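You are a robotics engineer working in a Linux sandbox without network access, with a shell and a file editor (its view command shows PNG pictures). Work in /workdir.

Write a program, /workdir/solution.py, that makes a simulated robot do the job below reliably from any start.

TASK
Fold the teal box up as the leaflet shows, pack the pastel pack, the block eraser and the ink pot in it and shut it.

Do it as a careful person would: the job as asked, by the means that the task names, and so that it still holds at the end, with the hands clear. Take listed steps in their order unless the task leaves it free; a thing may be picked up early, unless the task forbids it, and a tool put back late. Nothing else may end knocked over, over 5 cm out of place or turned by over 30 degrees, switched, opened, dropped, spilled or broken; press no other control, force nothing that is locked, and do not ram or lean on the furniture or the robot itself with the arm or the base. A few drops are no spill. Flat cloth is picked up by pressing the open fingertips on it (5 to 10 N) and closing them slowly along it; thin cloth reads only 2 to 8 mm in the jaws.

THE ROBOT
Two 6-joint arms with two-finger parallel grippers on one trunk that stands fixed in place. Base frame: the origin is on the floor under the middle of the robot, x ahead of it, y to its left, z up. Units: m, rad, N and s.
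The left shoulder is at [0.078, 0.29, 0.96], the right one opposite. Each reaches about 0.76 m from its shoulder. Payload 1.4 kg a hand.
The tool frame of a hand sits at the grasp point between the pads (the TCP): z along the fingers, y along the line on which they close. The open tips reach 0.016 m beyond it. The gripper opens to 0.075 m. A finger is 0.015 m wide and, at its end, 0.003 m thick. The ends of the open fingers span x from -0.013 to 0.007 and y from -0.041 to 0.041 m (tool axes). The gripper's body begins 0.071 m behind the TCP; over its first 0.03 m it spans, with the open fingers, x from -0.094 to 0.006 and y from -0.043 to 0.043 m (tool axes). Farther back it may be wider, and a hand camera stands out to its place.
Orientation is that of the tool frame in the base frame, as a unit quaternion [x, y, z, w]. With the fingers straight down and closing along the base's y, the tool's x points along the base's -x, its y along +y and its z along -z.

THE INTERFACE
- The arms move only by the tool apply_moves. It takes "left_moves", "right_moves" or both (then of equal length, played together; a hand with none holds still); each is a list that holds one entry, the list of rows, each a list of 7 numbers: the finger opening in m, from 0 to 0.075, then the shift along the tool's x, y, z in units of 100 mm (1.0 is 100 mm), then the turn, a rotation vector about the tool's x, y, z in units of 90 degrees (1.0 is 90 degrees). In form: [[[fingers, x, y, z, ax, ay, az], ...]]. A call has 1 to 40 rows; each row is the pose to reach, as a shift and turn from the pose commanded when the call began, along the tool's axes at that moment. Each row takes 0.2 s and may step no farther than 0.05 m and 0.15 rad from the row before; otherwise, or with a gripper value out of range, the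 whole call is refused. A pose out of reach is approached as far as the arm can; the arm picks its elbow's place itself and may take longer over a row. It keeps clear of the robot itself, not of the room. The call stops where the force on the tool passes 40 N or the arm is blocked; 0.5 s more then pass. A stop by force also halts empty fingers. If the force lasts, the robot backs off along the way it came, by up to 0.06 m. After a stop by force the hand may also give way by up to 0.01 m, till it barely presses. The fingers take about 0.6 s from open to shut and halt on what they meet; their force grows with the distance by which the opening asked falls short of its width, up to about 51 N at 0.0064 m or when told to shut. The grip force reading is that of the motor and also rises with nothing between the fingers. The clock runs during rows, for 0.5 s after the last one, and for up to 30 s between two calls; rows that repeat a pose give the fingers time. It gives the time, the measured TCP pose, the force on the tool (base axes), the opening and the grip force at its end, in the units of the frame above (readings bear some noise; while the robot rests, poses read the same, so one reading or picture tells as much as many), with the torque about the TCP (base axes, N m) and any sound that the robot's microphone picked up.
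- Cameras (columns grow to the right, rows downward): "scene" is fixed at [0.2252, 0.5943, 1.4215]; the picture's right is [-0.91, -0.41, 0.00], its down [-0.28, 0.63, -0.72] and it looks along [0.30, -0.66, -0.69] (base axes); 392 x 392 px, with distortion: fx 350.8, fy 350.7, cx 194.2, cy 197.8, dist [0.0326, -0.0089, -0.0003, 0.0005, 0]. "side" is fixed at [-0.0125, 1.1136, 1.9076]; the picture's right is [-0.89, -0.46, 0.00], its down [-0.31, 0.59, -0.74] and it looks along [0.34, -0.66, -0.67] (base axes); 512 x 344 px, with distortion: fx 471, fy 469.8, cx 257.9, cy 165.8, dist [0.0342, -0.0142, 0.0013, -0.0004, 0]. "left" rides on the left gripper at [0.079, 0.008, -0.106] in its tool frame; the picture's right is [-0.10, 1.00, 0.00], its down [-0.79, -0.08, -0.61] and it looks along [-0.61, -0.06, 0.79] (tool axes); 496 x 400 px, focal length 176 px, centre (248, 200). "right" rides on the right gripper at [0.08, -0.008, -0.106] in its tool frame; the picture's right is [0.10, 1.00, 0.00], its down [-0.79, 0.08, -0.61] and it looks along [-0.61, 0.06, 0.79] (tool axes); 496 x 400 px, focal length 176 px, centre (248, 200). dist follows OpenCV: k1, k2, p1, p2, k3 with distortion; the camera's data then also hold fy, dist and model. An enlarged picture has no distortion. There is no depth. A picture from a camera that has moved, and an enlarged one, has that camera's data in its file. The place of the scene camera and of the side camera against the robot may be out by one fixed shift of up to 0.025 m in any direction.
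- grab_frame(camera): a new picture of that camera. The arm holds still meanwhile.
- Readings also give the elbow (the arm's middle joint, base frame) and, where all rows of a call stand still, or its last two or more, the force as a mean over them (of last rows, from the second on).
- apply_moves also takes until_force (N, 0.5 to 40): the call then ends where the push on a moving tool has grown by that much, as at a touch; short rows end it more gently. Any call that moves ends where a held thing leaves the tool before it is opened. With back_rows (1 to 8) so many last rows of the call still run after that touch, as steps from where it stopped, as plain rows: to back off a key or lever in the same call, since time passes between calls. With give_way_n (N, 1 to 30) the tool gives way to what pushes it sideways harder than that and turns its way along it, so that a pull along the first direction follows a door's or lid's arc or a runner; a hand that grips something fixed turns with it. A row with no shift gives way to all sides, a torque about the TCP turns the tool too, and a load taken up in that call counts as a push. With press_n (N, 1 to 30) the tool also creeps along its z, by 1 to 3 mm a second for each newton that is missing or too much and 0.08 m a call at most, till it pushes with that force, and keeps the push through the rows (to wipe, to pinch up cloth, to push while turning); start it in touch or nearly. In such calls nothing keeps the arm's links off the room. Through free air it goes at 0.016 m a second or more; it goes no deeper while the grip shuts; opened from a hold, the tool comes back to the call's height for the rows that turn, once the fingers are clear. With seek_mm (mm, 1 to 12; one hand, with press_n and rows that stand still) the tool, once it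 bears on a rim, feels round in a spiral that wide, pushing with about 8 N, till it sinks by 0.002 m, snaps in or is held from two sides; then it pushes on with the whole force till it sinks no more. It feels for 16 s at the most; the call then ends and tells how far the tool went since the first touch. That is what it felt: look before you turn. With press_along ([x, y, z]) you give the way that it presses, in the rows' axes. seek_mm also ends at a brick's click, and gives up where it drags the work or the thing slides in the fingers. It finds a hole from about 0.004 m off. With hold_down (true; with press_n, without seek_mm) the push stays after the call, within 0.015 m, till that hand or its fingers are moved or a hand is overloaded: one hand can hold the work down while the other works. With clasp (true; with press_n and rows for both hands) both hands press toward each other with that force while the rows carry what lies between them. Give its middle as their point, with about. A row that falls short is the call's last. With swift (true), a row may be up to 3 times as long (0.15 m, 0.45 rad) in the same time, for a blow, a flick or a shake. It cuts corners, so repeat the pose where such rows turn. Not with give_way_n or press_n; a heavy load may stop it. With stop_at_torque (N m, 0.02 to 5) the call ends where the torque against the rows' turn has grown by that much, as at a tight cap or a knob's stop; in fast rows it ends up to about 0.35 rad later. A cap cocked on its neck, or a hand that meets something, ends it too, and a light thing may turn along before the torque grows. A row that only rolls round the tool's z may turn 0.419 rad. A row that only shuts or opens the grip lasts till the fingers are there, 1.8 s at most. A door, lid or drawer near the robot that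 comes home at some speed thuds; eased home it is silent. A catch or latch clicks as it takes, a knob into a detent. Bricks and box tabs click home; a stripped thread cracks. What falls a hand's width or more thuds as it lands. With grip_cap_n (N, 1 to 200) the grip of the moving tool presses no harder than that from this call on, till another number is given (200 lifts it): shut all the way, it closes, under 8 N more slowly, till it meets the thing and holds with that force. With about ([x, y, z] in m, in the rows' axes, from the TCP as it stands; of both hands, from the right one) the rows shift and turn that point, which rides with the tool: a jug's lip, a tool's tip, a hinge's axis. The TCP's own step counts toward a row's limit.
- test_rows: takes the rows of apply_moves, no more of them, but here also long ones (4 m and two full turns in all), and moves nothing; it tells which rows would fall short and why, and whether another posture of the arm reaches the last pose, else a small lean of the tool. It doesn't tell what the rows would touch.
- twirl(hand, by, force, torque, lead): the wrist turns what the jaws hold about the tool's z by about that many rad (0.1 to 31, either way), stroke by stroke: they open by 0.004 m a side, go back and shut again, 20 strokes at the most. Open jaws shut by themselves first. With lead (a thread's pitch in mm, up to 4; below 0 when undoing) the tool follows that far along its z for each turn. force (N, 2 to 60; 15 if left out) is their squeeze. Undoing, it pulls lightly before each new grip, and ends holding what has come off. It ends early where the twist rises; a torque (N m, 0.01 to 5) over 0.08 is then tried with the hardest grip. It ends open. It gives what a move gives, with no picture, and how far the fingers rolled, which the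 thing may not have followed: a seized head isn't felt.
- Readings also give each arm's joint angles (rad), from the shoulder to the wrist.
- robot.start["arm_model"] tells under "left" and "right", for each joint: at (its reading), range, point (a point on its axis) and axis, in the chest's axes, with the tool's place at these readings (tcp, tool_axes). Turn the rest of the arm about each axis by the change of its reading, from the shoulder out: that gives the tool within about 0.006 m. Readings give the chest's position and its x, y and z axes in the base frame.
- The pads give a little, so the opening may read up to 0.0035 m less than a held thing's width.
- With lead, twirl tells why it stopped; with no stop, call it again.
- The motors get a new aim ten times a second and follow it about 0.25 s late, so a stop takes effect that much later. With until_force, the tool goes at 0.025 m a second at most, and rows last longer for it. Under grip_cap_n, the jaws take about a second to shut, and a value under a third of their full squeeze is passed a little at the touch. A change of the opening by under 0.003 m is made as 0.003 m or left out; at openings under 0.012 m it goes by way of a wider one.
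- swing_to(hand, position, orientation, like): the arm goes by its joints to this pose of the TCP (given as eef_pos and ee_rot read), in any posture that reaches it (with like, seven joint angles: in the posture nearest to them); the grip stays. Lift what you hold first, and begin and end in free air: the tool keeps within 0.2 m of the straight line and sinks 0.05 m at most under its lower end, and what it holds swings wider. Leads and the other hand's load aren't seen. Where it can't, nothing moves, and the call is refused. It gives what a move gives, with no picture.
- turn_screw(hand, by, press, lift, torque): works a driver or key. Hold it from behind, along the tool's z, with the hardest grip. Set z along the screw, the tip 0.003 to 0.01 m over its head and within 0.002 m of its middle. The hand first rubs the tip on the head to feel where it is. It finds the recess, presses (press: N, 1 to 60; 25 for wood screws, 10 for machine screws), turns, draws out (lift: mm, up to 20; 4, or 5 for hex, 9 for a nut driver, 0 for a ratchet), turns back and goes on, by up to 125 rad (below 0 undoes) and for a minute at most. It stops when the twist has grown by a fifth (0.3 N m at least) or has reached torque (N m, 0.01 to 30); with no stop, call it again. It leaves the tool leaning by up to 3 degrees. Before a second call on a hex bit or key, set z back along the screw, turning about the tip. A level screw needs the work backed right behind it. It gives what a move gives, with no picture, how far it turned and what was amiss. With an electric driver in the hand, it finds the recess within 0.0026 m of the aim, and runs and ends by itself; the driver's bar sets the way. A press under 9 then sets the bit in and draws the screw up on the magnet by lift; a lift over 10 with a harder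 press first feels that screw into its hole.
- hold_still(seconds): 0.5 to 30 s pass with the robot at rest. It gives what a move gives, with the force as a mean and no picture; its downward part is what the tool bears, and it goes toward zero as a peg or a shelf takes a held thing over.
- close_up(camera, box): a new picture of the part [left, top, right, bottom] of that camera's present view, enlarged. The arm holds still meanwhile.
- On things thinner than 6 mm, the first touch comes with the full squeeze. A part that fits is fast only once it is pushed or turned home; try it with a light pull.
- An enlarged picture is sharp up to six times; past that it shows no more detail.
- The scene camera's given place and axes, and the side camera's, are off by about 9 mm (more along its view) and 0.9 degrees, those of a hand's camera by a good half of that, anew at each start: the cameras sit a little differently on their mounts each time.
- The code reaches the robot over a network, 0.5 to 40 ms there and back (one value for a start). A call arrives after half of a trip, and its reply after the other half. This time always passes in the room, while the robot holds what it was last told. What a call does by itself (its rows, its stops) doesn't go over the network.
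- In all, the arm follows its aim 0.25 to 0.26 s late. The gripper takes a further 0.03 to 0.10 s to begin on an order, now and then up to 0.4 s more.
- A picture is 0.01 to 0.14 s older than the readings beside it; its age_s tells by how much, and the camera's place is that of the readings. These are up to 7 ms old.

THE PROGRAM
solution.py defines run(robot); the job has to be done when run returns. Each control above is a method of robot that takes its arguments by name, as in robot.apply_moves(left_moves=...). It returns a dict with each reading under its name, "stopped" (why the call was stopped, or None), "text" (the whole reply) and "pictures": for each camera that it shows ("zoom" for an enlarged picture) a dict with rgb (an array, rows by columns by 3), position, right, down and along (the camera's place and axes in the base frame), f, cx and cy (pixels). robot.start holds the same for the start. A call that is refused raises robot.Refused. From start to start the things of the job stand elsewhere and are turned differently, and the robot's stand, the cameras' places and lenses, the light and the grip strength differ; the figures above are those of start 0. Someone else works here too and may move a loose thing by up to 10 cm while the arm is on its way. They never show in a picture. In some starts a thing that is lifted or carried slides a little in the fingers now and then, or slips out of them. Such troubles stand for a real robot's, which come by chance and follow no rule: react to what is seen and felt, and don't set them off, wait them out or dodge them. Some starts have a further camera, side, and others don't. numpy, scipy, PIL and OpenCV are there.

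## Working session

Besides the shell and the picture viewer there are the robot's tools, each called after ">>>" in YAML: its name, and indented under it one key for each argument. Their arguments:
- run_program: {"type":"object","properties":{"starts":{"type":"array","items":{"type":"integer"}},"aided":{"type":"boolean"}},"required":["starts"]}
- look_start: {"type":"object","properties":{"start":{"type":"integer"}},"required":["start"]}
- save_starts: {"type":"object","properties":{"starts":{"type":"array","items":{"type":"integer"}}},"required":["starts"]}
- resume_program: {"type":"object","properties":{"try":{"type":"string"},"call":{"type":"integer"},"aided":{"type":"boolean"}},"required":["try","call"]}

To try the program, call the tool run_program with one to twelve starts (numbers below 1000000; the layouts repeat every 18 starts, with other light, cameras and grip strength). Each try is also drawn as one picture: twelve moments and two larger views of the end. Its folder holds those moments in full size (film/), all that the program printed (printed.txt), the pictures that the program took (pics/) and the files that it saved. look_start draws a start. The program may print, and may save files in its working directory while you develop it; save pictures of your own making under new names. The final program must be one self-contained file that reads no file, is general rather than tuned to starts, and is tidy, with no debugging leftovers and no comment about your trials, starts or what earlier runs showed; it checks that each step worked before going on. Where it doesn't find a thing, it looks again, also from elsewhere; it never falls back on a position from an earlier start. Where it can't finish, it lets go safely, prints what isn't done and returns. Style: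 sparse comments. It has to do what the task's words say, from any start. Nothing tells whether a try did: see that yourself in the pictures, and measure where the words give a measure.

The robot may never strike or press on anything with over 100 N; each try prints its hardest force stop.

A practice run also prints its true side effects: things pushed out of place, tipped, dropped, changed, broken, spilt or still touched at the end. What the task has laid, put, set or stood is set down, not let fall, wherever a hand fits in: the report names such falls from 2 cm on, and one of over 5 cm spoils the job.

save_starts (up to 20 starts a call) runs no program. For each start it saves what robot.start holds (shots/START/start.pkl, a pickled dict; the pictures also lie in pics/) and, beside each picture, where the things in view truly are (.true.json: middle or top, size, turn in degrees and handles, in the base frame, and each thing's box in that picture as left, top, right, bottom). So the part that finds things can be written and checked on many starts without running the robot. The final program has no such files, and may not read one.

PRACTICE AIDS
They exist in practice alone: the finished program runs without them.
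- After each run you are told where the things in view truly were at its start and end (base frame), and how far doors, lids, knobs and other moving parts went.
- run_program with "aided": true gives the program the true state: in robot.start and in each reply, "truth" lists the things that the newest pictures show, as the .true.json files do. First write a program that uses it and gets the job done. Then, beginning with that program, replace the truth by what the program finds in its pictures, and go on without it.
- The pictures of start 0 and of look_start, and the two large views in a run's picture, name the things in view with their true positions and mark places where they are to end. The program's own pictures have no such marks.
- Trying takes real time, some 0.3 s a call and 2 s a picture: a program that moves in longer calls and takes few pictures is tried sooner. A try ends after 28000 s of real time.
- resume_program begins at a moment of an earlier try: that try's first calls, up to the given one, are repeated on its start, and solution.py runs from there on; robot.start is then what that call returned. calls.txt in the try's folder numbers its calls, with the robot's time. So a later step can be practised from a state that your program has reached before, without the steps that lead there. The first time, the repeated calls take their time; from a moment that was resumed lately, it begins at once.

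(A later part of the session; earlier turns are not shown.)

```bash
cd /workdir && sed -n 1,420p src/e_job.py
```

```text
# ---------------------------------------------------------------- the job

ROLL = ['front', 'top', 'inner']
# The middle of the crease, the panel's width, and how far to bend it so that it stays about upright.
PANELS = dict(side=(0, 0.1015, 0.0435, 131), wing=(0.162, 0.097, 0.0345, 150))


def first(plans):
    for plan in plans:
        return plan
    raise Trouble('no hand reaches')


def outward(step, low, high):
    return sorted(range(low, high + 1, step), key=abs)


class Hinge:
    """Places round a crease, by angle from the flat panel and radius."""

    def __init__(self, pivot, axis, out):
        self.pivot, self.axis, self.out = pivot, axis, out

    def radial(self, angle):
        return turn(self.axis, angle) @ self.out

    def at(self, angle, radius):
        return self.pivot + radius * self.radial(angle)

    def polar(self, p):
        arm = p - self.pivot
        return wrap(bearing(arm @ self.out, arm @ self.radial(90)) - 90) + 90, norm(np.cross(arm, self.axis))


class Job(Cell):

    def begin(self):
        views = {hand: View(self.robot.start['pictures'][hand.name]) for hand in self.hands.values()}
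        for hand, view in views.items():
            self.calibrate(hand, view)
        left, right = views
        if not self.search(left, views[left]):
            raise Trouble('the blank was not found')
        self.accept(self.fit(right, views[right]))
        self.chart(views)
        for hand, thing in itertools.product(views, self.things):
            self.spot(hand, views[hand], thing)
        for hand in views:
            self.anchor(hand, hand.parked())

    def let_go(self):
        for hand in sorted(self.hands.values(), key=lambda hand: norm(hand.push)):
            if hand.adrift:
                self.anchor(hand, hand.q)
            if norm(hand.aim - hand.parked()) > 0.3:
                self.withdraw(hand, max(hand.opening, 0.012), 0.03)
                hand.park()

    def survey(self):
        """Finds the box anew from high above."""
        self.let_go()
        for name in self.leeway.keys() - self.unsure.keys():
            self.expect(name, self.angle(name), max(0, self.angle(name) - 25), self.angle(name) + 10)
        for s, x, y in (1, 0.3, 0.15), (-1, 0.32, -0.05), (1, 0.4, 0.2):
            hand = self.hands[s]
            hand.go(dict(q=hand.overhead(x, y), gap=0.075))
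            found = self.search(hand, self.picture(hand.name))
            hand.park()
            if found:
                return
        raise Trouble('the box was not found')

    def achieve(self, what, done, step, tries=8):
        """Repeats a step until the box shows that it worked."""
        self.setbacks = 0
        for self.attempt in range(tries):
            if done():
                return
            try:
                step()
            except Trouble as trouble:
                say('!! %s: %s' % (what, trouble))  #D
                self.setbacks += 1
                self.survey()
        if not done():
            raise Trouble('could not ' + what)

    def angle(self, name):
        return self.angles.get(name, 0)

    @property
    def ahead(self):
        """1 where the lid points away from the robot, else -1."""
        return 1 if np.cos(self.state[3]) > 0 else -1

    @property
    def middle(self):
        """Where along a side to work: at its middle, unless that is too near the robot."""
        return self.ahead * np.clip(0.31 - self.state[0], 0, 0.035)

    def facing(self, pitch=0, yaw=0):
        """Fingers down and square to the box, then rolled by yaw and tipped away from the robot by pitch."""
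        return turn(V, -pitch * self.ahead) @ turn(UP, yaw + 90 * (1 - self.ahead)) @ DOWN

    def hold(self, hand, spot, away, push, yaw=0, pitches=outward(5, -15, 45)):
        """Presses the box down at a spot with shut fingertips, leaning out of the other hand's way."""
        if norm(hand.push - push) < 1 and norm(hand.at - spot) < 0.015:
            return
        self.hands[-hand.side].park()
        hand.finger = 0
        options = (turn(np.cross(UP, away), 22) @ self.facing(pitch, yaw) for pitch in pitches)
        R = first(R for R in options if hand.reaches([(spot + 0.025 * UP, R), (spot, R)], margin=0.2))
        hand.go(*hand.route(spot + 0.025 * UP, R, 0))
        hand.settle(0.003)
        self.look(hand)
        hand.go(dict(p=spot, R=R, pace=0.012), dict(push=push * UP), dict(push=push))
        say('hold', hand)  #D
        if norm(hand.at - spot) > 0.02:
            raise Trouble('the box gave way under the hand')

    def pry(self, hand, hinge, thrust):
        """Bears on a flat panel's edge and lifts it by friction, a few degrees at a time."""
        (angle, edge), force = hinge.polar(hand.at), 3
        to = angle
        for _ in range(12):
            to, before, e = max(to, angle + 11), angle, hinge.radial(angle + 3)
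            hand.go(dict(p=hinge.at(to, edge), push=force * np.cross(hinge.axis, e) - thrust * e, rows=3))
            angle, radius = hinge.polar(hand.at)
            D.trace.append('%.0f/%.0f/%.0f' % (angle, (radius - edge) * 1e3, D.ang.get(D.name, 0)))  #D
            if abs(radius - edge) > 0.005 or angle > 42:
                return
            force += 1.2 * (angle < before + 4)

    def sweep(self, hand, hinge, radius, course, force):
        """Leads a fingertip round a hinge through these angles, against a panel's face."""
        for to in course:
            for _ in range(4):
                bias, start = hand.catch_up(), hinge.polar(hand.goal[0])[0]
                hand.go(*(dict(p=hinge.at(a, radius), bias=bias, push=force * np.cross(hinge.axis, hinge.radial(a)))
                          for a in np.linspace(start, to, int(abs(to - start) / 4) + 2)[1:]))
                if hinge.polar(hand.at)[0] > to - (2 if to == course[-1] else 7):
                    break

    def fold_up(self, s, part):
        """Lifts a flat side or wing by its edge; once it stands off the table, gets under it and bends it well over."""
        name, out = SIDES[s] + part, s * V
        worker, holder = self.hands[s * self.ahead], self.hands[-s * self.ahead]
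        (u, v, width, last), now = PANELS[part], self.angle(name)
        u = u or self.middle
        hinge, radius = Hinge(vec(u, s * v, HALF), s * U, out), width - 0.0105
        thrust = 11.5 if now >= 7 else 15.5 + self.attempt % 4
        if part == 'wing' and name in self.deepest and now > 60:
            last = min(self.deepest[name] + 6 + max(0, 0.6 * last - now), last + 18)
        self.hold(holder, vec(u, -s * 0.045, 2 * HALF), -out, (thrust - 6.5) * out - 21 * UP)
        worker.finger = worker.side
        places = [hinge.at(*place) for place in ((0, 0.06), (45, 0.085), (150, 0.035), (90, 0.06))]
        options = (turn(hinge.axis, -10 if now < 7 else -20) @ self.facing(pitch, worker.side * np.clip(pitch, -5, 5))
                   for pitch in outward(3, -15, 48))
        R = first(R for R in options if worker.reaches([(p, R) for p in places], 0.04, 0.2))
        log('lift', name, 'pitch %.0f' % np.degrees(np.arcsin(R[0, 2])))  #D
        if now < 7:
            edge = hinge.at(0, width) - HALF * UP
            worker.go(*worker.route(edge + 0.01 * out + 0.02 * UP, R, 0.04, worker.side))
            worker.settle()
            self.look(worker)
            self.expect(name, 12, 0, 110)
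            worker.go(dict(p=edge + 0.008 * out, R=R, pace=0.01), dict(push=-5 * UP, rows=2),
                      dict(p=edge - 0.004 * out, pace=0.004), dict(push=-5 * UP - thrust * out, rows=3),
                      dict(push=-thrust * out))
            say('edge', worker); D.name, D.trace = name, []  #D
            self.pry(worker, hinge, thrust)
            log('pry', *D.trace)  #D
            worker.go(dict(push=ZERO), dict(EASE, p=edge + 0.007 * out + 0.055 * UP, pace=0.01))
        else:
            start = max(0, now - 35)
            self.expect(name, 0.6 * last, 0, 115)
            worker.go(*worker.route(hinge.at(0, width + 0.016) + 0.04 * UP, R, 0.04, worker.side),
                      dict(p=hinge.at(start, width + 0.013), push=-2 * UP * (start == 0), pace=0.015),
                      dict(p=hinge.at(start, radius + 0.003), pace=0.006), dict(push=-2.5 * out))
            self.sweep(worker, hinge, radius, [a for a in (35, 75, 110, last - 6, last) if a > start + 15], 2.5)
            say('over', worker)  #D
            self.deepest[name] = last
            self.call('hold_still', seconds=12)
            worker.go(EASE, dict(p=hinge.at(70, 0.06), pace=0.01))
        self.look(holder)
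        if now >= 7 and abs(self.angle(name) - 0.6 * last) > 7:
            self.expect(name, 0.6 * last, 0, 115)
            self.look(worker)

    def grasp(self, name, spot, along, flip, tilt, angles):
        """The pose of fingertips that reach along a panel to a spot on it, one on each face."""
        T = self.blank.frames({**self.angles, **angles})[name]
        y, z = flip * T[:3, 2], T[:3, :3] @ along
        return apply(T, spot), np.c_[np.cross(y, z), y, z] @ turn(V, tilt)

    def straddle(self, hand, pose, gap, depth=0.035):
        """Brings the open fingers over a panel's edge. pose() gives their place from the newest estimate."""
        hand.go(*hand.route(*backed(pose(), depth), gap))
        hand.settle()
        self.look(hand)
        hand.go(*trail([backed(pose(), depth), pose()], pace=0.012))
        hand.settle()

    def withdraw(self, hand, gap=0.025, depth=0.04):
        hand.go(*hand.release(gap), *hand.toward(backed(hand.goal, depth)[0], 0.015), grip_cap_n=200)

    def carry(self, hand, s, u, places, angles=None):
        """Takes the box by a side and slides it through places: x, y, yaw, and how far it rears up on its front edge."""
        name, edge = SIDES[s] + 'side', -0.157 * U

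        def pose(flip, tilt):
            return self.grasp(name, vec(u, s * 0.127, 0), -s * V, flip, tilt, angles or {})

        def course(p, R):
            for x, y, yaw, pitch in places:
                T = np.linalg.inv(self.box()) @ self.box(vec(x, y, self.state[2] + 0.002, np.radians(yaw)))
                yield apply(T, edge + turn(V, -pitch) @ (p - edge)), T[:3, :3] @ turn(V, -pitch) @ R

        self.hands[-hand.side].park()
        hand.finger = 0
        way = first((flip, tilt) for tilt in outward(6, -36, 30) for flip in SIDES if hand.reaches(
            [backed(pose(flip, tilt)), pose(flip, tilt), *course(*pose(flip, tilt))], margin=0.11))
        self.straddle(hand, lambda: pose(*way), 0.04)
        hand.go(dict(gap=0.003, grip=0, rows=5))
        if hand.opening < 0.001:
            raise Trouble(f'the {name} was missed')
        p, R, _ = hand.place(hand.q, 0)
        hand.go(*trail(course(p, R), pace=0.015))
        hand.settle()
        say('carried', hand)  #D
        T = self.box() @ frame(*hand.place(hand.q, 0)[1::-1]) @ np.linalg.inv(frame(R, p))
        self.state[[0, 1, 3]] = *T[:2, 3], np.radians(bearing(*T[:2, 0]))
        self.unsettle(0.005, 2)
        if name in self.leeway:
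            self.expect(name, self.angle(name), 55, 100)
        self.withdraw(hand)
        self.look(hand)

    def finger_room(self, s, part):
        u, v, width, _ = PANELS[part]
        return lattice(u + self.ahead * vec(-0.01, 0.015, 0.04), [s * (v + width + 0.022)], [0])

    def choose_place(self, x, y, yaw, front, wanted=None):
        """A place near this one where the box and the wanted points have room, and how much worse its present one is.
        The table has to bear the box from front on."""
        cloud = self.blank.cloud(self.angles)[::5]
        cloud = cloud[cloud[:, 2] < 0.06]

        def cost(place):
            T = frame(turn(UP, place[2]), vec(*place[:2], 0))
            lack = max(0, 0.012 - self.room(apply(T, cloud)).min()) + max(0, self.edge - place[0] - front)
            lack += 0 if wanted is None else max(0, 0.012 - self.room(apply(T, wanted), 0.025).min())
            return abs(place - vec(x, y, yaw)) @ vec(1, 0.3, 0.0025) + 4 * (place[1] - y) ** 2 + 3 * lack

        best = min(lattice(x + np.arange(-5, 10) / 100, np.arange(2, 20) / 100, yaw + vec(0, -6, 6)), key=cost)
        return best, cost(vec(*self.state[:2], yaw + wrap(np.degrees(self.state[3]) - yaw))) - cost(best)

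    def berth(self, x, y, front, wanted=None, yaw=None):
        """Slides the box by a side to where the next step goes well."""
        x, yaw = x + (0, 0.008, -0.01)[self.setbacks % 3], yaw or 87 * (1 - self.ahead)
        for _ in range(2):
            place, gain = self.choose_place(x, y, yaw, front, wanted)
            if gain < (0.012 if self.setbacks else 0.02):
                return
            log('berth', mm(place[:2]), place[2], 'gain %.3f' % gain)  #D
            s = self.ahead if self.angle(SIDES[self.ahead] + 'side') > 60 else -self.ahead
            self.carry(self.hands[s * self.ahead], s, self.middle, [(*place, 0)])

    def turn_round(self):
        """Rears the box up on its front edge and swings the lid away from the robot, over the things to be packed."""
        self.berth(0.41, 0.11, -0.03, yaw=207)
        (x, y, last), start = self.choose_place(0.34, 0.11, 0, -0.03)[0], np.degrees(self.state[3]) % 360
        corners = vec((*self.state[:2], start, 5), (0.405, 0.11, 225, 12), (0.36, 0.105, 265, 13), (x, 0.11, 320, 13),
                      (x, y, 360 + last, 11))
        swing = [place for a, b in zip(corners, corners[1:]) for place in np.linspace(a, b, 3, endpoint=False)]
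        self.carry(self.hands[1], 1, 0.04, [*swing, corners[-1], (x, y, last, 0)], {'left side': 97})

    def fold_ear(self, s, e):
        """One stroke: takes an ear loosely between the fingers and rolls it in."""
        side, name = SIDES[s] + 'side', SIDES[s] + ('front ear' if e < 0 else 'back ear')
        worker, now = self.hands[s * self.ahead], self.angle(name)
        self.hold(self.hands[-s * self.ahead], vec(-0.01, -s * 0.045, 2 * HALF), -s * V, -20 * UP)
        worker.finger = 0

        def pose(angle, slope, flip, tilt):
            depth = 0.126 - 0.004 * (angle - now) / 150
            spot = vec(e * (0.09 if flip * s * e < 0 else 0.097), s * depth, 0)
            return self.grasp(name, spot, -s * V, flip, tilt, {side: slope, name: angle})

        def start(course, way):
            return pose(now, self.angles[side], *way[1:])[0], pose(course[0], *way)[1]

        def plans():
            for last, tilt in itertools.product((150, 125, 100, 75, 55), (0, -12, 12)):
                for lead, flip in itertools.product((0, 20, 40), SIDES):
                    course, way = np.linspace(now + lead, last, 7), (80, flip, tilt)
                    poses = [backed(start(course, way)), start(course, way)] + [pose(a, *way) for a in course]
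                    if last > now * 1.8 + 15 and worker.reaches(poses, margin=0.14):
                        yield course, way

        course, way = first(plans())
        log('plan', name, ints(course[[0, -1]]), way)  #D
        self.straddle(worker, lambda: start(course, way), 0.036)
        self.expect(name, 0.57 * course[-1], 0, 120)
        self.expect(side, 79, 60, 95)
        self.unsettle(0.003, 2)
        worker.go(*trail([pose(course[0], *way)], gap=0.0045, rows=5), *trail((pose(a, *way) for a in course[1:]), pace=0.008))
        say('rolled', worker)  #D
        self.call('hold_still', seconds=8 if course[-1] > 140 else 1)
        back = np.linspace(course[-1], max(course[0], self.angles[name]), 4)[1:]
        worker.go(*trail((pose(a, *way) for a in back), pace=0.01))
        self.withdraw(worker, 0.02)
        self.look(worker)

    def rock(self, e):
        """Breaks the front (-1) or back (1) crease: tips the box by a side so that the table bends it."""
        name, hinge = 'front' if e < 0 else 'back', vec(e * 0.064, 0, 0)

        def pose(s, tilt, angle=0, slide=0):
            p, R = self.grasp(SIDES[s] + 'side', vec(-0.012, s * 0.121, 0), -s * V, -s, tilt, {})
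            tip = turn(V, e * angle)
            return hinge + tip @ (p - hinge) + (slide * U + 0.003 * UP) * angle / 60, tip @ R

        def plans():
            leans = (8, 0) if e < 0 else (-30, -36)
            for last, slide, s, tilt in itertools.product((62, 54, 46), (0, 0.03, 0.06, 0.09), SIDES, leans):
                hand, course = self.hands[s], np.linspace(0, last, 6)
                hand.finger = 0
                if hand.reaches([backed(pose(s, tilt))] + [pose(s, tilt, a, -e * slide) for a in course], margin=0.14):
                    yield hand, (s, tilt), course, -e * slide

        self.let_go()
        hand, way, course, slide = first(plans())
        log('plan rock', way, course[-1], slide)  #D
        self.straddle(hand, lambda: pose(*way), 0.03)
        hand.go(dict(gap=0.003, grip=0, rows=3))
        stops = trail((pose(*way, a, slide) for a in course), pace=0.01)
        self.expect(name, 0.45 * course[-1], 0, 60)
        self.unsettle(0.005, 2)
        hand.go(*stops[1:])
        say('rocked', hand)  #D
        self.call('hold_still', seconds=5)
        hand.go(*stops[-2::-1])
        self.withdraw(hand)
        self.look(hand)

    def clamp(self):
        """Holds the box by its right side, which then stands upright as a stop for the front wall."""
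        hand, push = self.hands[-1], 2.5 * V - 15 * UP

        def pose(tilt):
            return self.grasp('right side', vec(0.012, -0.121, 0), V, 1, tilt, {'right side': 90})

        if norm(hand.push - push) > 1:
            self.hands[1].park()
            hand.finger = 0
            tilt = first(t for t in (0, -10, -20) if hand.reaches([backed(pose(t)), pose(t)], margin=0.14))
            self.straddle(hand, lambda: pose(tilt), 0.045)
            hand.go(dict(gap=0.003, grip=0, rows=4), dict(push=push))
            self.angles['right side'], self.leeway['right side'] = 90, 6
            self.unsettle(0.003, 1)
            say('clamp', hand)  #D
            if norm(hand.at - hand.goal[0]) > 0.012 or hand.opening < 0.001:
                raise Trouble('the side was missed')

    def shove(self, hand, points, force, slack=0.004, **more):
        """Leads the working point along a path against a force, and leans harder while it trails."""
        path = np.array([hand.goal[0], *points])
        ways = np.diff(path, axis=0) / (norm(np.diff(path, axis=0))[:, None] + 1e-9)
        bias = hand.catch_up(gain=0.5)
        hand.go(*(dict(p=p, push=force * way, bias=bias, pace=0.008, **more) for p, way in zip(points, ways)))
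        for _ in range(3):
            say('  shove', hand) if D.verbose else 0  #D
            if (path[-1] - hand.at) @ ways[-1] < slack:
                return True
            if norm(path[-1] - hand.at) > 0.022:
                raise Trouble('the hand is held back')
            hand.go(dict(bias=hand.catch_up(), push=hand.push + ways[-1]))
        return (path[-1] - hand.at) @ ways[-1] < 2 * slack

    def rim(self, **angles):
        """Where a finger bears on the inner wall's outer face."""
        return apply(self.blank.frames({**self.angles, **angles})['inner'], vec(-0.146, 0.06, -HALF))

    def push_front(self, finger, gap):
        """Gets one finger of the left hand before the slanting front wall and pushes it upright."""
        hand, blade = self.hands[1], 0.004 * (finger > 0)
        self.clamp()
        out, hand.finger = turn(V, max(0, sum(map(self.angle, ROLL)) - 90)) @ -U, finger
        poses = [turn(V, lean) @ turn(U, -16) @ self.facing(0, -90) for lean in range(0, 25, 4)]
        R = first(R for R in poses if hand.reaches([(self.rim() + 0.018 * out, R)], gap))
        log('plan front', '%.0f' % np.degrees(np.arcsin(R[0, 2])))  #D
        hand.go(*hand.route(self.rim() + 0.018 * out + 0.03 * UP, R, gap, finger))
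        hand.settle()
        self.look(hand)
        path = [self.rim(front=a) + blade * out for a in np.linspace(self.angle('front'), 90, 6)]
        self.expect('front', 50, 0, 95)
        hand.go(dict(p=path[0] + 0.016 * out, R=R, pace=0.012), dict(p=path[0] + 0.006 * out, pace=0.006))
        self.shove(hand, path[1:3], 2.5, gap=0.07 if out[2] > 0.5 else gap)
        self.shove(hand, path[3:], 2.5, R=poses[0])
        return hand

    def raise_front(self):
        hand = self.push_front(-1, 0.06)
        self.call('hold_still', seconds=4)
        hand.go(dict(EASE, p=self.rim(front=55), pace=0.01), dict(p=self.rim(front=55) + 0.03 * UP, pace=0.01))
        self.look(hand)

    def roll_front(self):
        """Rolls the inner wall over the ears with the far finger and pinches it shut, low down so that it slides."""
        hand, done = self.push_front(1, 0), self.angle('top') + self.angle('inner')
        self.expect('top', 50, 0, 60)
        self.expect('inner', 55, 0, 68)
        for top, inner, force, gap in ((15, 10, 6, 0), (45, 8, 5, 0.04), (80, 8, 4, 0.065), (90, 22, 8, 0.06),
                                       (90, 45, 7, 0.036)):
            if top + inner > min(done, 130):
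                self.shove(hand, [self.rim(front=90, top=top, inner=inner) - 0.003 * U], force, gap=gap)
                say('roll %d %d' % (top, inner), hand) if D.verbose else 0  #D
        if hand.at[2] > 0.034:
            raise Trouble('the inner wall does not go down')
```

```bash
cd /workdir && sed -n 421,830p src/e_job.py; cat src/h_dev.py
```

```text
        hand.go(dict(EASE, p=vec(-0.041, 0.06, 0.012), gap=0.028, pace=0.004, push=-2 * UP))
        for _ in range(3):
            say('low', hand)  #D
            hand.go(dict(EASE, p=vec(-0.047, 0.06, 0.007), gap=0.02, grip=None, pace=0.004),
                    dict(p=vec(-0.056, 0.06, 0.008), gap=0.0094, grip=0, rows=4), dict(rows=4))
            say('pinch', hand)  #D
            if hand.opening < 0.0115:
                break
        self.lock_front(hand, self.hands[-1])

    def lock_front(self, hand, other):
        """One hand keeps the fold shut, the other presses its tabs into the floor."""
        spot, clicks = vec(-0.061, -0.07, 0.048), self.clicks
        hand.go(dict(push=-3 * UP, rows=4), grip_cap_n=8)
        self.withdraw(other, 0.02, 0.045)
        other.go(dict(p=spot + 0.02 * UP, R=turn(U, 18) @ self.facing(), gap=0, pace=0.02))
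        other.settle(0.002)
        other.go(dict(p=spot, pace=0.005), dict(push=-20 * UP), dict(rows=3))
        say('press', other, hand)  #D
        for _ in range(3):
            hand.go(dict(gap=0.014, grip=None, rows=4), dict(gap=0.0094, grip=0, rows=5), grip_cap_n=200)
            say('again', other, hand)  #D
            if self.clicks >= clicks + 2:
                break
        hand.finger = 0
        other.go(EASE, dict(p=spot + 0.03 * UP))
        other.park()
        self.unsettle(0.004, 2)
        self.withdraw(hand, 0.07, 0.09)
        if self.clicks > clicks:
            self.locked()
        self.expect('front', self.angle('front'), 35, 93)
        self.look(hand)
        if self.angle('front') > 83:
            self.locked()

    def locked(self):
        for name in ROLL + [n + part for n in SIDES.values() for part in ('side', 'front ear')]:
            self.angles[name] = 89.3
            self.leeway.pop(name, None)
            self.unsure.pop(name, None)

    def fold_front(self):
        if self.angle('front') < 20:
            self.berth(0.38, 0.11, -0.105)
            self.rock(-1)
            return
        if self.hands[-1].grip is None:
            self.berth(0.385, 0.11, -0.075)
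        if sum(map(self.angle, ROLL)) < 42:
            self.raise_front()
        else:
            self.roll_front()

    def pin_down(self):
        self.hold(self.hands[-1], vec(-0.012, -0.058, 2 * HALF), -V, -20 * UP, 90, (17, 25, 10))

    def raise_back(self):
        """Lifts the lid by its left wing, held so lightly that it turns between the fingers."""
        hand, course = self.hands[1], np.linspace(self.angle('back'), 94, 8)

        def pose(angle, pitch):
            T = self.blank.frames({**self.angles, 'back': angle, 'left wing': 90})['left wing']
            return apply(T, vec(0.165, 0.113, 0)), self.facing(pitch)

        def poses(start, end):
            return [pose(*step) for step in zip(course, np.linspace(start, end, 8))]

        self.pin_down()
        hand.finger = 0
        way = first(way for way in itertools.product((5, 15, 25), (56, 50, 44, 38, 32))
                    if hand.reaches([backed(poses(*way)[0])] + poses(*way), margin=0.14))
        log('plan back', way)  #D
        self.straddle(hand, lambda: poses(*way)[0], 0.036)
        hand.go(dict(gap=0.003, grip=0, rows=6), grip_cap_n=10)
        self.expect('back', 45, 0, 65)
        self.expect('left wing', 92, 75, 110)
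        self.unsettle(0.005, 2)
        stops = trail(poses(*way), pace=0.012)
        hand.go(*(dict(stop, push=2 * turn(V, -angle) @ UP) for stop, angle in zip(stops[1:], course[1:])))
        say('raised', hand)  #D
        self.call('hold_still', seconds=12)
        hand.go(*(dict(stop, push=ZERO) for stop, angle in zip(stops[::-1], course[::-1]) if angle > 50))
        self.withdraw(hand, 0.036)
        self.look(hand)

    def fold_flap(self):
        """Takes the flap between the fingers and rolls it in while the lid sinks and the box slides back."""
        hand, now = self.hands[1], self.angle('flap')

        def pose(tilt, back, lid, flap, slide=0):
            depth = 0.233 + 0.006 * np.clip((flap - 90) / 60, 0, 1)
            p, R = self.grasp('flap', vec(depth, 0.015, 0), -U, -1, tilt, dict(back=back, lid=lid, flap=flap))
            return p + slide * U, R

        def start(tilt, lead):
            back, lid = self.angle('back'), self.angle('lid')
            return pose(tilt, back, lid, self.angle('flap'))[0], pose(tilt, back, lid, now + lead)[1]

        def course(lead, last, slide):
            return np.linspace((self.angle('back'), self.angle('lid'), now + lead, 0), (12, 0, last, slide), 8)

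        def plans():
            for lead, last, tilt in itertools.product(range(0, 60, 4), (120,), (-12, -25)):
                poses = [backed(start(tilt, lead)), start(tilt, lead)]
                if hand.reaches(poses, margin=0.12):
                    for slide in 0, 0.03, 0.06:
                        if hand.reaches(poses + [pose(tilt, *a) for a in course(lead, last, slide)], margin=0.12):
                            yield tilt, lead, last, slide

        self.hands[-1].park()
        hand.finger = 0
        tilt, lead, last, slide = first(plans())
        log('plan flap', tilt, lead, last, slide)  #D
        self.straddle(hand, lambda: start(tilt, lead), 0.065)
        poses = [pose(tilt, *a) for a in course(lead, last, slide)]
        self.expect('back', 30, 0, 70)
        self.expect('lid', 8, 0, 40)
        self.expect('flap', 0.52 * last, 0, 110)
        say('straddled', hand)  #D
        hand.go(dict(gap=0.004, rows=8, push=-2 * UP))
        say('forked', hand)  #D
        for part in poses[:3], poses[3:6], poses[6:]:
            hand.go(*trail(part, pace=0.01))
            say('rolled', hand)  #D
        self.call('hold_still', seconds=12)
        hand.go(*trail((pose(tilt, *a, slide) for a in np.linspace((12, 0, last), (30, 0, 0.52 * last), 4)), pace=0.012))
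        self.withdraw(hand, 0.03, 0.06)
        self.state[:3] = apply(self.box(), slide * U)
        self.unsettle(0.015, 3)
        self.look(hand)

    def glance(self, hand, thing):
        """Looks for a thing, and at the box too where it shows."""
        view = self.picture(hand.name)
        fit = self.fit(hand, view)
        report(self, hand, view, fit)  #D
        if fit['hits'] > 60 and fit['share'] > 0.7:
            self.accept(fit)
        return self.spot(hand, view, thing)

    def find(self, thing):
        for s, x, y in (-1, 0.33, -0.12), (-1, 0.42, -0.18), (-1, 0.3, 0.07), (1, 0.3, 0.15), (1, 0.42, 0.22):
            hand = self.hands[s]
            self.hands[-s].park()
            hand.go(*hand.leave(), dict(q=hand.overhead(x, y), gap=0.075))
            if self.glance(hand, thing):
                return
        raise Trouble(f'the {thing.name} was not found')

    def hindrances(self, thing):
        tops = lattice(np.linspace(-0.5, 0.5, 5), np.linspace(-0.5, 0.5, 5), [1])
        points = np.vstack([self.blank.cloud(self.angles), self.blank.surface(self.angles)] + [
            apply(self.lies(other), other.size * tops) for other in self.things if other is not thing and other.pose is not None])
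        return points[points[:, 2] > 0.008]

    def drops(self, thing, points, grip):
        """Free places for a thing round its own in the box, with the hand's yaw and the room left to the fingers."""
        pitch, start, width = grip
        for shift, end in itertools.product(sorted(lattice((0, -0.009, 0.009), (0, -0.012, 0.012), [0]), key=norm),
                                            sorted(range(-30, 140, 15), key=lambda a: abs(a - 75))):
            T = frame(turn(UP, end - start) @ self.lies(thing)[:3, :3], thing.slot + shift)
            gaps = (abs(apply(np.linalg.inv(T), points)) - thing.size / 2)[:, :2].max(1)
            if gaps.min() > 0.005 and apply(T, thing.body)[:, 0].max() < 0.054:
                there = T[:3, 3] + 0.002 * UP
                yield there, end, spare(points, (there, turn(UP, end) @ self.facing(pitch)), width + 0.01)

    def carries(self, hand, thing):
        """Ways to lift a thing into the box: the hand's poses and the width gripped."""
        T, points = self.lies(thing), self.hindrances(thing)
        here = T[:3, 3] + 0.002 * UP
        grips = [(pitch, wrap(bearing(*T[:2, 0]) + 90 * k - 45) + 45, thing.size[1 - k % 2])
                 for pitch in outward(4, -28, 40) for k in range(4) if thing.size[1 - k % 2] < 0.06]
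        grips.sort(key=lambda g: abs(g[0]) + 0.1 * abs(g[1] - 45) + 600 * g[2])
        for need, (pitch, start, width) in itertools.product((0.005, 0), grips):
            pick = here, turn(UP, start) @ self.facing(pitch)
            if spare(points, pick, width + 0.018) < need or not hand.reaches([raised(pick, 0.06), pick], margin=0.14):
                continue
            for there, end, room in self.drops(thing, points, (pitch, start, width)):
                corner = vec(there[0], here[1], here[2])
                stations = (here, start), ((here + corner) / 2, (start + end) / 2), (corner, end), (there, end)
                over = [(p + 0.058 * UP, turn(UP, a) @ self.facing(pitch)) for p, a in stations]
                poses = [pick, *over, (there, over[-1][1])]
                if room > need and hand.solve(*over[-1], margin=0.14) is not None and min(
                        spare(points, pose, width + 0.01) for pose in over) > need and hand.reaches(poses, margin=0.14):
                    yield poses, width

    def fetches(self, hand, thing):
        """Ways to slide a thing to a handier place: gripped if it is tall, else under the shut fingertips."""
        here, points, back = self.lies(thing)[:3, 3], self.hindrances(thing), np.linalg.inv(self.box())
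        shoulder, tall = apply(back, hand.chain.point[0]), thing.size[2] > 0.025
        places = apply(back, lattice(np.arange(max(self.edge + 0.06, 0.3), 0.55, 0.015), np.arange(-0.3, 0.05, 0.015),
                                     [self.state[2]]))
        paths = np.linspace(here, places, 8)
        room = np.minimum(self.room(apply(self.box(), paths), but=thing), KDTree(points[:, :2]).query(paths[..., :2])[0])
        free = room.min(0) >= min(norm(thing.size[:2]) / 2, room[0, 0] - 0.003)
        merit = room[-1].clip(max=0.06) - 0.3 * abs(norm((places - shoulder)[:, :2]) - 0.4) - 0.1 * norm(places - here)
        heading, height = bearing(*(here - shoulder)[:2]), 0.016 if tall else thing.size[2]
        for i in [i for i in np.argsort(-merit) if free[i] and norm(places[i] - here) > 0.025][:40:4]:
            for pitch, swing, roll in itertools.product(outward(3, -36, 63), (0, -15, 15), [0] if tall else (-90, 90, 0)):
                R = turn(UP, heading + swing) @ self.facing(pitch, roll)
                poses = [(p + height * UP, R) for p in np.linspace(here, places[i], 3)]
                way = [raised(poses[0], 0.025), *poses, raised(poses[-1], 0.025)]
                if min(spare(points, pose, 0.06 * tall) for pose in poses) > 0.004 and hand.reaches(way, margin=0.08):
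                    yield poses, thing.size[0] * tall

    def handlings(self, hand, thing):
        return itertools.chain(self.carries(hand, thing), self.fetches(hand, thing))

    def hover(self, hand, thing):
        """Goes above a thing until a look from there bears the plan out."""
        poses = None
        for _ in range(4):
            if thing.pose is None:
                self.find(thing)
            self.hands[-hand.side].park()
            before, (poses, width) = poses, first(self.handlings(hand, thing))
            log('plan', thing.name, len(poses), mm([width]), *('%.0f/%.0f' % (bearing(*R[:2, 1]) - 90, np.degrees(np.arccos(-R[2, 2]))) for _, R in (poses[0], poses[-1])))  #D
            p, R = poses[0]
            near = before and norm(p - before[0][0]) < 0.025 and norm(R[:, 2] - before[0][1][:, 2]) < 0.5
            if not near or norm(rotvec(R.T @ before[0][1])) > 0.5:
                hand.go(*hand.route(p + (hand.above(p, R, 0, None)[0] - p) * 0.4, R, 0.075))
            if near:
                return poses, width
            hand.settle()
            if not self.glance(hand, thing):
                thing.pose = poses = None
        raise Trouble(f'the {thing.name} was not reached')

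    def pack(self):
        """Takes the next thing into the box, or at least nearer."""
        hand, loose = self.hands[-1], [thing for thing in self.things if not thing.packed]
        y = max([0.1] + [thing.pose[1, 3] + 0.15 for thing in loose if thing.pose is not None])
        self.berth(0.365, y + 0.03 * (self.setbacks % 3), -0.06, lattice([0, 0.1], [-0.125], [0]))
        hand.finger = 0
        thing = first(thing for thing in loose if thing.pose is None or any(self.handlings(hand, thing)))
        (pick, *way, put), width = self.hover(hand, thing)
        fetching = len(way) == 1
        gap = 0 if width == 0 else 0.07 if fetching else min(width + 0.022, 0.075)
        hand.go(*trail([raised(pick, thing.size[2] + 0.008 - pick[0][2])], gap=gap, pace=0.012))
        hand.settle(0.002)
        hand.go(*trail([pick], pace=0.008), dict(push=-(4 if width == 0 else 1.5 * (not fetching)) * UP, rows=2))
        thing.pose = None
        if width:
            hand.go(dict(gap=width, grip=0, rows=9), grip_cap_n=8)
        say('took', hand)  #D
        if width == 0 or -0.006 < hand.opening - width < 0.016:
            if fetching:
                hand.go(*trail([*way, put], pace=0.01))
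            else:
                hand.go(dict(push=ZERO), *trail(way[:1], pace=0.015), *trail(way[1:], pace=0.025))
                say('over', hand)  #D
                if hand.opening > width - 0.006:
                    self.look(hand)
                    hand.go(*trail(way[-1:]))
                    hand.settle(0.002)
                    hand.go(*trail([put], pace=0.008), dict(push=-2 * UP, rows=2))
        say('put', hand)  #D
        p, R = hand.goal
        hand.go(dict(gap=gap if fetching else width + 0.012, grip=None, rows=4), grip_cap_n=200)
        hand.go(dict(EASE, p=p + (0.025 if fetching else 0.055) * UP, pace=0.012))
        hand.go(*hand.leave(), dict(gap=0.075))
        self.glance(hand, thing)

    def lid_pose(self, back, lid, least=0):
        """The shut fingers' edge on the lid's corner, so aslant that it keeps the box down; at last their tip on the lid."""
        T = self.blank.frames({'back': back, 'lid': lid})['lid']
        pitch = np.interp(back + lid, (50, 90, 130, 142, 159, 180), (least, 36, 48, 48, 25, 10))
        R = turn(V, -pitch) @ turn(U, -np.interp(lid, (15, 40), (25, 38))) @ self.facing()
        down = R[:, 2] / norm(R[::2, 2])
        down = down if back + lid < 90 + pitch else down[1] * V - T[:3, 0]
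        return apply(T, vec(0.2265, 0.013, -HALF)) + 0.028 * down - 0.006 * R[:, 0], R

    def lower_lid(self):
        """The left hand pulls the lid over until the flap hangs above the front wall; the right one stops the box."""
        hand, helper = self.hands[1], self.hands[-1]
        R, stop = turn(V, -27) @ turn(U, 38) @ self.facing(0, 90), vec(-0.071, -0.028, 0.033)
        back, lid = self.angle('back'), self.angle('lid')

        def pose(total, least=0):
            return self.lid_pose(min(90, total - lid), max(lid, total - 90), least)

        def way(least):
            poses = [pose(total, least) for total in np.linspace(back + lid, max(90, back + lid), 8)]
            behind = poses[0][0] - 0.012 * poses[0][1][:, 0], poses[0][1]
            return [backed(behind, 0.05), behind] + poses

        hand.finger = 0
        hand.park()
        helper.go(*helper.route(stop + vec(-0.008, 0, 0.03), R, 0))
        least = first(p for p in range(0, 30, 3) if hand.reaches(way(p), 0, 0.1))
        hand.go(*hand.route(*way(least)[0], 0))
        hand.settle()
        self.look(helper)
        helper.go(dict(p=stop - 0.006 * U, R=R, pace=0.01), dict(p=stop))
        helper.settle(0.002)
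        stops = trail(way(least), pace=0.008)
        self.expect('back', 90, 25, 92)
        self.expect('lid', 69, 0, 92)
        hand.go(stops[1], dict(stops[2], pace=0.004, push=-U), *stops[3:])
        for p, R in (pose(total) for total in (102, 114, 126) if total > back + lid + 4):
            self.shove(hand, [p], 2, R=R)
            say('lid', hand, helper)  #D
        rest = [pose(total) for total in (138, 148, 155, 159) if total > back + lid]
        hand.go(*trail(rest, pace=0.006, bias=np.zeros(6), push=-1.5 * UP))
        for _ in range(3):
            say('69', hand, helper)  #D
            high = (hand.at - self.lid_pose(90, 69)[0]) @ turn(V, 21)[:, 2]
            if abs(high) < 0.002:
                break
            hand.go(dict(p=hand.goal[0] - high * UP))

    def cage(self, lid, pitch, gap, lift=0):
        """A stop for the right hand: its far finger on the lid, the near one before the flap."""
        R = turn(V, -pitch) @ turn(U, 33) @ self.facing(0, 90)
        spot = apply(self.blank.frames({'back': 90, 'lid': lid})['lid'], vec(0.205, -0.055, -HALF))
        return dict(p=spot - 0.006 * R[:, 0] + lift * UP, R=R, gap=gap, pace=0.005)

    def tuck_flap(self):
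        """The right hand takes the lid over and squeezes the flap in, against the left one behind the box."""
        hand, prop = self.hands[-1], self.hands[1]
        hand.finger, behind = -1, vec(0.0715, -0.04, 0.028)
        p = hand.goal[0]
        hand.go(dict(p=p - 0.01 * U), dict(p=p + vec(-0.012, -0.01, 0.06), pace=0.012), dict(self.cage(69, 10, 0.06, 0.012), pace=0.01))
        hand.settle(0.002)
        say('over', hand)  #D
        hand.go(dict(self.cage(69, 10, 0.06), push=-1.2 * UP))
        p = prop.goal[0]
        prop.go(dict(EASE, p=p + 0.025 * UP, pace=0.008), dict(p=behind + vec(0.012, 0, 0.06), R=turn(U, -35) @ self.facing()),
                dict(p=behind + 0.012 * U, pace=0.015), dict(p=behind, pace=0.004))
        prop.settle(0.002)
        hand.go(dict(bias=hand.catch_up()))
        say('caged', hand, prop)  #D
        hand.go(dict(self.cage(69, 12, 0.038), rows=4))
        say('touch', hand, prop)  #D
        self.play({hand: [dict(self.cage(69, 36, 0.025), push=3 * U - 1.5 * UP, rows=8)], prop: [dict(push=-3 * U)]})
        for _ in range(3):
            say('tucked', hand, prop)  #D
            if (hand.goal[0] - hand.at + prop.at - prop.goal[0])[0] < 0.002:
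                break
            self.play({hand: [dict(push=hand.push + U)], prop: [dict(push=prop.push - U)]})
        hand.go(dict(self.cage(75, 36, 0.024), push=hand.push - 1.0 * UP, pace=0.004))
        say('in', hand, prop)  #D
        self.play({hand: [dict(self.cage(78, 12, 0.024), push=-3 * UP, rows=6)], prop: [EASE]})
        say('upright', hand, prop)  #D
        for force in 2, 5, 9:
            hand.go(dict(self.cage(90, 0, 0.027), push=-force * UP, rows=3))
            say('press', hand, prop)  #D
            if hand.at[2] < 0.052:
                break
        prop.go(dict(p=behind + 0.012 * U), dict(p=behind + vec(0.02, 0, 0.07)))
        prop.park()
        self.call('hold_still', seconds=4)
        say('held', hand)  #D
        p = hand.goal[0]
        hand.go(dict(EASE, rows=3), dict(p=p + 0.02 * UP, pace=0.004), dict(p=p + vec(-0.02, 0, 0.12), pace=0.012))

    def shut(self):
        self.berth(0.365, 0.1, -0.06)
        self.lower_lid()
        self.tuck_flap()
        self.hands[-1].park()
        self.expect('back', 87, 30, 92)
        self.expect('lid', 92, 30, 98)
        self.expect('flap', 87, 55, 92)
        self.unsettle(0.015, 6)
        hand = self.hands[1]
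        hand.go(dict(q=hand.overhead(0.3, self.state[1] + 0.1), gap=0.075))
        self.look(hand)

    def fold_side(self, s):
        if self.angle(SIDES[-s] + 'side') > 60:
            self.berth(0.36 if self.ahead > 0 else 0.43, 0.11, -0.03, self.finger_room(s, 'side'))
        self.fold_up(s, 'side')

    def fold_wing(self, s):
        self.berth(0.312, 0.09, 0.005, self.finger_room(s, 'wing'))
        self.fold_up(s, 'wing')

    def steps(self):
        """What is to be done, how to tell that it is, and a step toward it."""
        def past(name, least):
            return lambda: self.angle(name) > least

        def berthed(step, *place):
            return lambda: (self.berth(*place), step())

        def cramped(s):
            return max(0, 0.005 - self.room(apply(self.box(), self.finger_room(s, 'side')), 0.025).min()), -s * self.ahead

        for s in sorted(SIDES, key=cramped):
            yield f'fold up the {SIDES[s]}side', past(SIDES[s] + 'side', 66), partial(self.fold_side, s)
        yield 'turn the lid away', lambda: self.ahead > 0, self.turn_round
        for s, (e, ear) in itertools.product((-1, 1), ((1, 'back ear'), (-1, 'front ear'))):
            yield (f'fold in the {SIDES[s]}{ear}', past(SIDES[s] + ear, 76),
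                   berthed(partial(self.fold_ear, s, e), 0.365, 0.11, -0.03))
        yield 'roll in the front wall', lambda: min(map(self.angle, ROLL)) > 83, self.fold_front
        for s in SIDES:
            yield f'fold in the {SIDES[s]}wing', past(SIDES[s] + 'wing', 85), partial(self.fold_wing, s)
        yield 'raise the back wall', past('back', 28), berthed(self.raise_back, 0.32, 0.1, -0.055)
        yield 'fold in the flap', past('flap', 48), berthed(self.fold_flap, 0.318, 0.1, 0)
        for count in 1, 2, 3:
            yield 'pack the things', lambda: sum(thing.packed for thing in self.things) >= count, self.pack
        yield 'shut the lid', lambda: self.angle('back') + self.angle('lid') > 168, self.shut
import pickle, time
np.set_printoptions(precision=3, suppress=True, linewidth=200)
class D: n = 0; ang = {}; said = {}; things = {}; box = None; t = 0; keep = True; bright = 0.85; verbose = False; trial = lambda part: {'side': (10, 11), 'wing': (15, 12), 'flap': (0, 18)}[part]
def log(*a):
    with open('log.txt', 'a') as f: print(*a, file=f)
NAMES = {'front wall': 'front', 'wall top': 'top', 'inner wall': 'inner', 'back wall': 'back', 'lid flap': 'flap', 'left lid wing': 'left wing', 'right lid wing': 'right wing'}
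def short(k): return ''.join(w[0] for w in k.split()).upper() if ' ' in k else k
def ints(x): return ','.join('%d' % round(v) for v in x)
def mm(x): return ints(np.array(x) * 1e3)
KNOWN = ('t:', 'left_', 'right_', 'chest', 'left joints', 'right joints', 'truth', 'stops so')
def note(cell, control, r):
    D.n += control != 'start'; D.t = r.get('t', D.t)
    for t in r.get('truth', []):
        n = t['name']; D.things[n] = t
        if n == 'teal box': D.box = t
        elif 'now' in t: D.ang[NAMES.get(n[9:], n[9:])] = t['now']
    if control in ('apply_moves', 'hold_still', 'swing_to'):
        for l in r['text'].split('\n'):
            if l.strip() and not l.startswith(KNOWN): log('   >>', D.n, l[:220])
def changes():
    out = []
    if D.box:
        b = (*D.box['centre'][:2], wrap(D.box['yaw'] + 90), D.box['tilt'])
        o = D.said.get('box')
        if o is None or (abs(np.subtract(b, o)) > [0.0015, 0.0015, 0.5, 0.5]).any(): out.append('box %.3f %.3f %.0f t%.0f' % b); D.said['box'] = b
    for k, a in D.ang.items():
        if abs(a - D.said.get(k, 0)) > 1: out.append('%s %.0f' % (short(k), a)); D.said[k] = a
    return ' '.join(out)
def say(tag, *hands):
    log(D.n, tag, ' '.join('%s@%s e%s f%s g%.0f' % (h.name[0], mm(h.at), mm(h.at - h.goal[0]), ints(h.feel()), h.opening * 1e3) for h in hands), '|', changes())
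def seen(cell, hand, view):
    if D.keep: pickle.dump(dict(state=snapshot(cell), hand=hand.side, rgb=view.rgb, f=view.focal, c=view.centre, truth=dict(D.ang)), open('look_%03d.pkl' % D.n, 'wb'))
def overlay(cell, hand, view, fit, k=2):
    im = cv2.resize(view.rgb[..., ::-1].copy(), None, fx=k, fy=k, interpolation=cv2.INTER_CUBIC)
    _, _, P, W = cell.blank.outline(cell.camera(hand, fit['x']), fit['angles'], view.focal); u, n, off, usable, found = view.edges(P, W, 3)
    for p, a, b, o in zip(u, usable, found, off):
        if abs(p).max() < 2000: cv2.circle(im, tuple(np.round(((p + 0.5) * k - 0.5) * 16).astype(int).tolist()), 20, (0, 255, 255) if b and abs(o) < 1.5 else (0, 0, 255) if a else (255, 0, 255), -1, cv2.LINE_AA, 4)
    return im
def report(cell, hand, view, fit, *more):
    cv2.imwrite('fit_%03d.jpg' % D.n, overlay(cell, hand, view, fit))
    bad = ['%s %.0f(%.0f)' % (short(k), a, D.ang.get(k, np.nan)) for k, a in fit['angles'].items() if not abs(a - D.ang.get(k, -99)) < 2.5]
    log(D.n, 'look', hand.name[0], fit['hits'], '%.2f' % fit['share'], *bad, *more, '|', changes())
def truly(thing):
    t = D.things.get(thing.name)
    if not t or not D.box: return None
    a = D.box['yaw'] + 90
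    return np.r_[(turn(UP, -a) @ (np.array(t['centre']) - D.box['centre']))[:2], t['yaw'] - a, t['centre'][2] - 0.74, t.get('tilt', 0)]
def spotted(cell, hand, view, thing, match, pose):
    out = ''
    if pose is not None:
        T = np.linalg.inv(cell.box()) @ pose; t = truly(thing)
        out = mm(T[:2, 3]) + ',%.0f' % bearing(*T[:2, 0])
        if t is not None: out += ' err %s,%.0f' % (mm(T[:2, 3] - t[:2]), wrap(bearing(*T[:2, 0]) - t[2], 90 if thing.name == 'ink pot' else 180)) + (' TILT %.0f' % t[4] if t[4] > 3 else '')
    if D.keep: pickle.dump(dict(state=snapshot(cell), hand=hand.side, rgb=view.rgb, f=view.focal, c=view.centre, truth=truly(thing), name=thing.name), open('spot_%03d.pkl' % D.n, 'wb'))
    log(D.n, 'spot', hand.name[0], thing.name.split()[1], '%.2f' % match, out)
def snapshot(cell):
    return dict(cell={k: v for k, v in vars(cell).items() if k not in ('robot', 'hands', 'blank', 'things')}, things=[(t.pose, t.packed) for t in cell.things], hands={s: {k: v for k, v in vars(h).items() if k != 'cell'} | {'chain': vars(h.chain)} for s, h in cell.hands.items()}, D=dict(n=D.n, ang=D.ang))
def mark(cell, tag):
    pickle.dump(snapshot(cell), open('state_%s.pkl' % tag, 'wb')); log('MARK', tag, D.n, 't%.0f' % D.t, {short(k): round(v) for k, v in D.ang.items() if abs(v) > 1})
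def restore(cls, robot, d):
    cell = cls(type('R', (), dict(start=pickle.load(open('/workdir/shots/0/start.pkl', 'rb'))))); vars(cell).update(d['cell']); cell.robot, cell.hands = robot, {}
    for t, p in zip(cell.things, d.get('things', [])): t.pose, t.packed = p
    for s, v in d['hands'].items():
        h = cell.hands[s] = Hand.__new__(Hand); vars(h).update(v); h.cell = cell; h.chain = Chain.__new__(Chain); vars(h.chain).update(v['chain'])
    for h in cell.hands.values(): h.looked_from = np.resize(np.r_[h.looked_from, ZERO], 9)
    D.n = d['D']['n']; D.ang = dict(d['D']['ang'])
    return cell
def load(cls, robot, *paths):
    ds = [pickle.load(open('/workdir/runs/' + p, 'rb')) for p in paths]
    ds = [d.get('state', d) for d in ds]
    d = min(ds, key=lambda d: norm(d['hands'][1]['tool'][:3, 3] - robot.start['left_eef_pos']) + norm(d['hands'][-1]['tool'][:3, 3] - robot.start['right_eef_pos']))
    cell = restore(cls, robot, d); note(cell, 'start', robot.start); return cell
def guarded(main):
    def run(robot):
        try: main(robot)
        except Trouble as e: log('TROUBLE', e, D.n, changes())
        except Exception:
            import traceback; log(traceback.format_exc()[-900:])
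    return run
```

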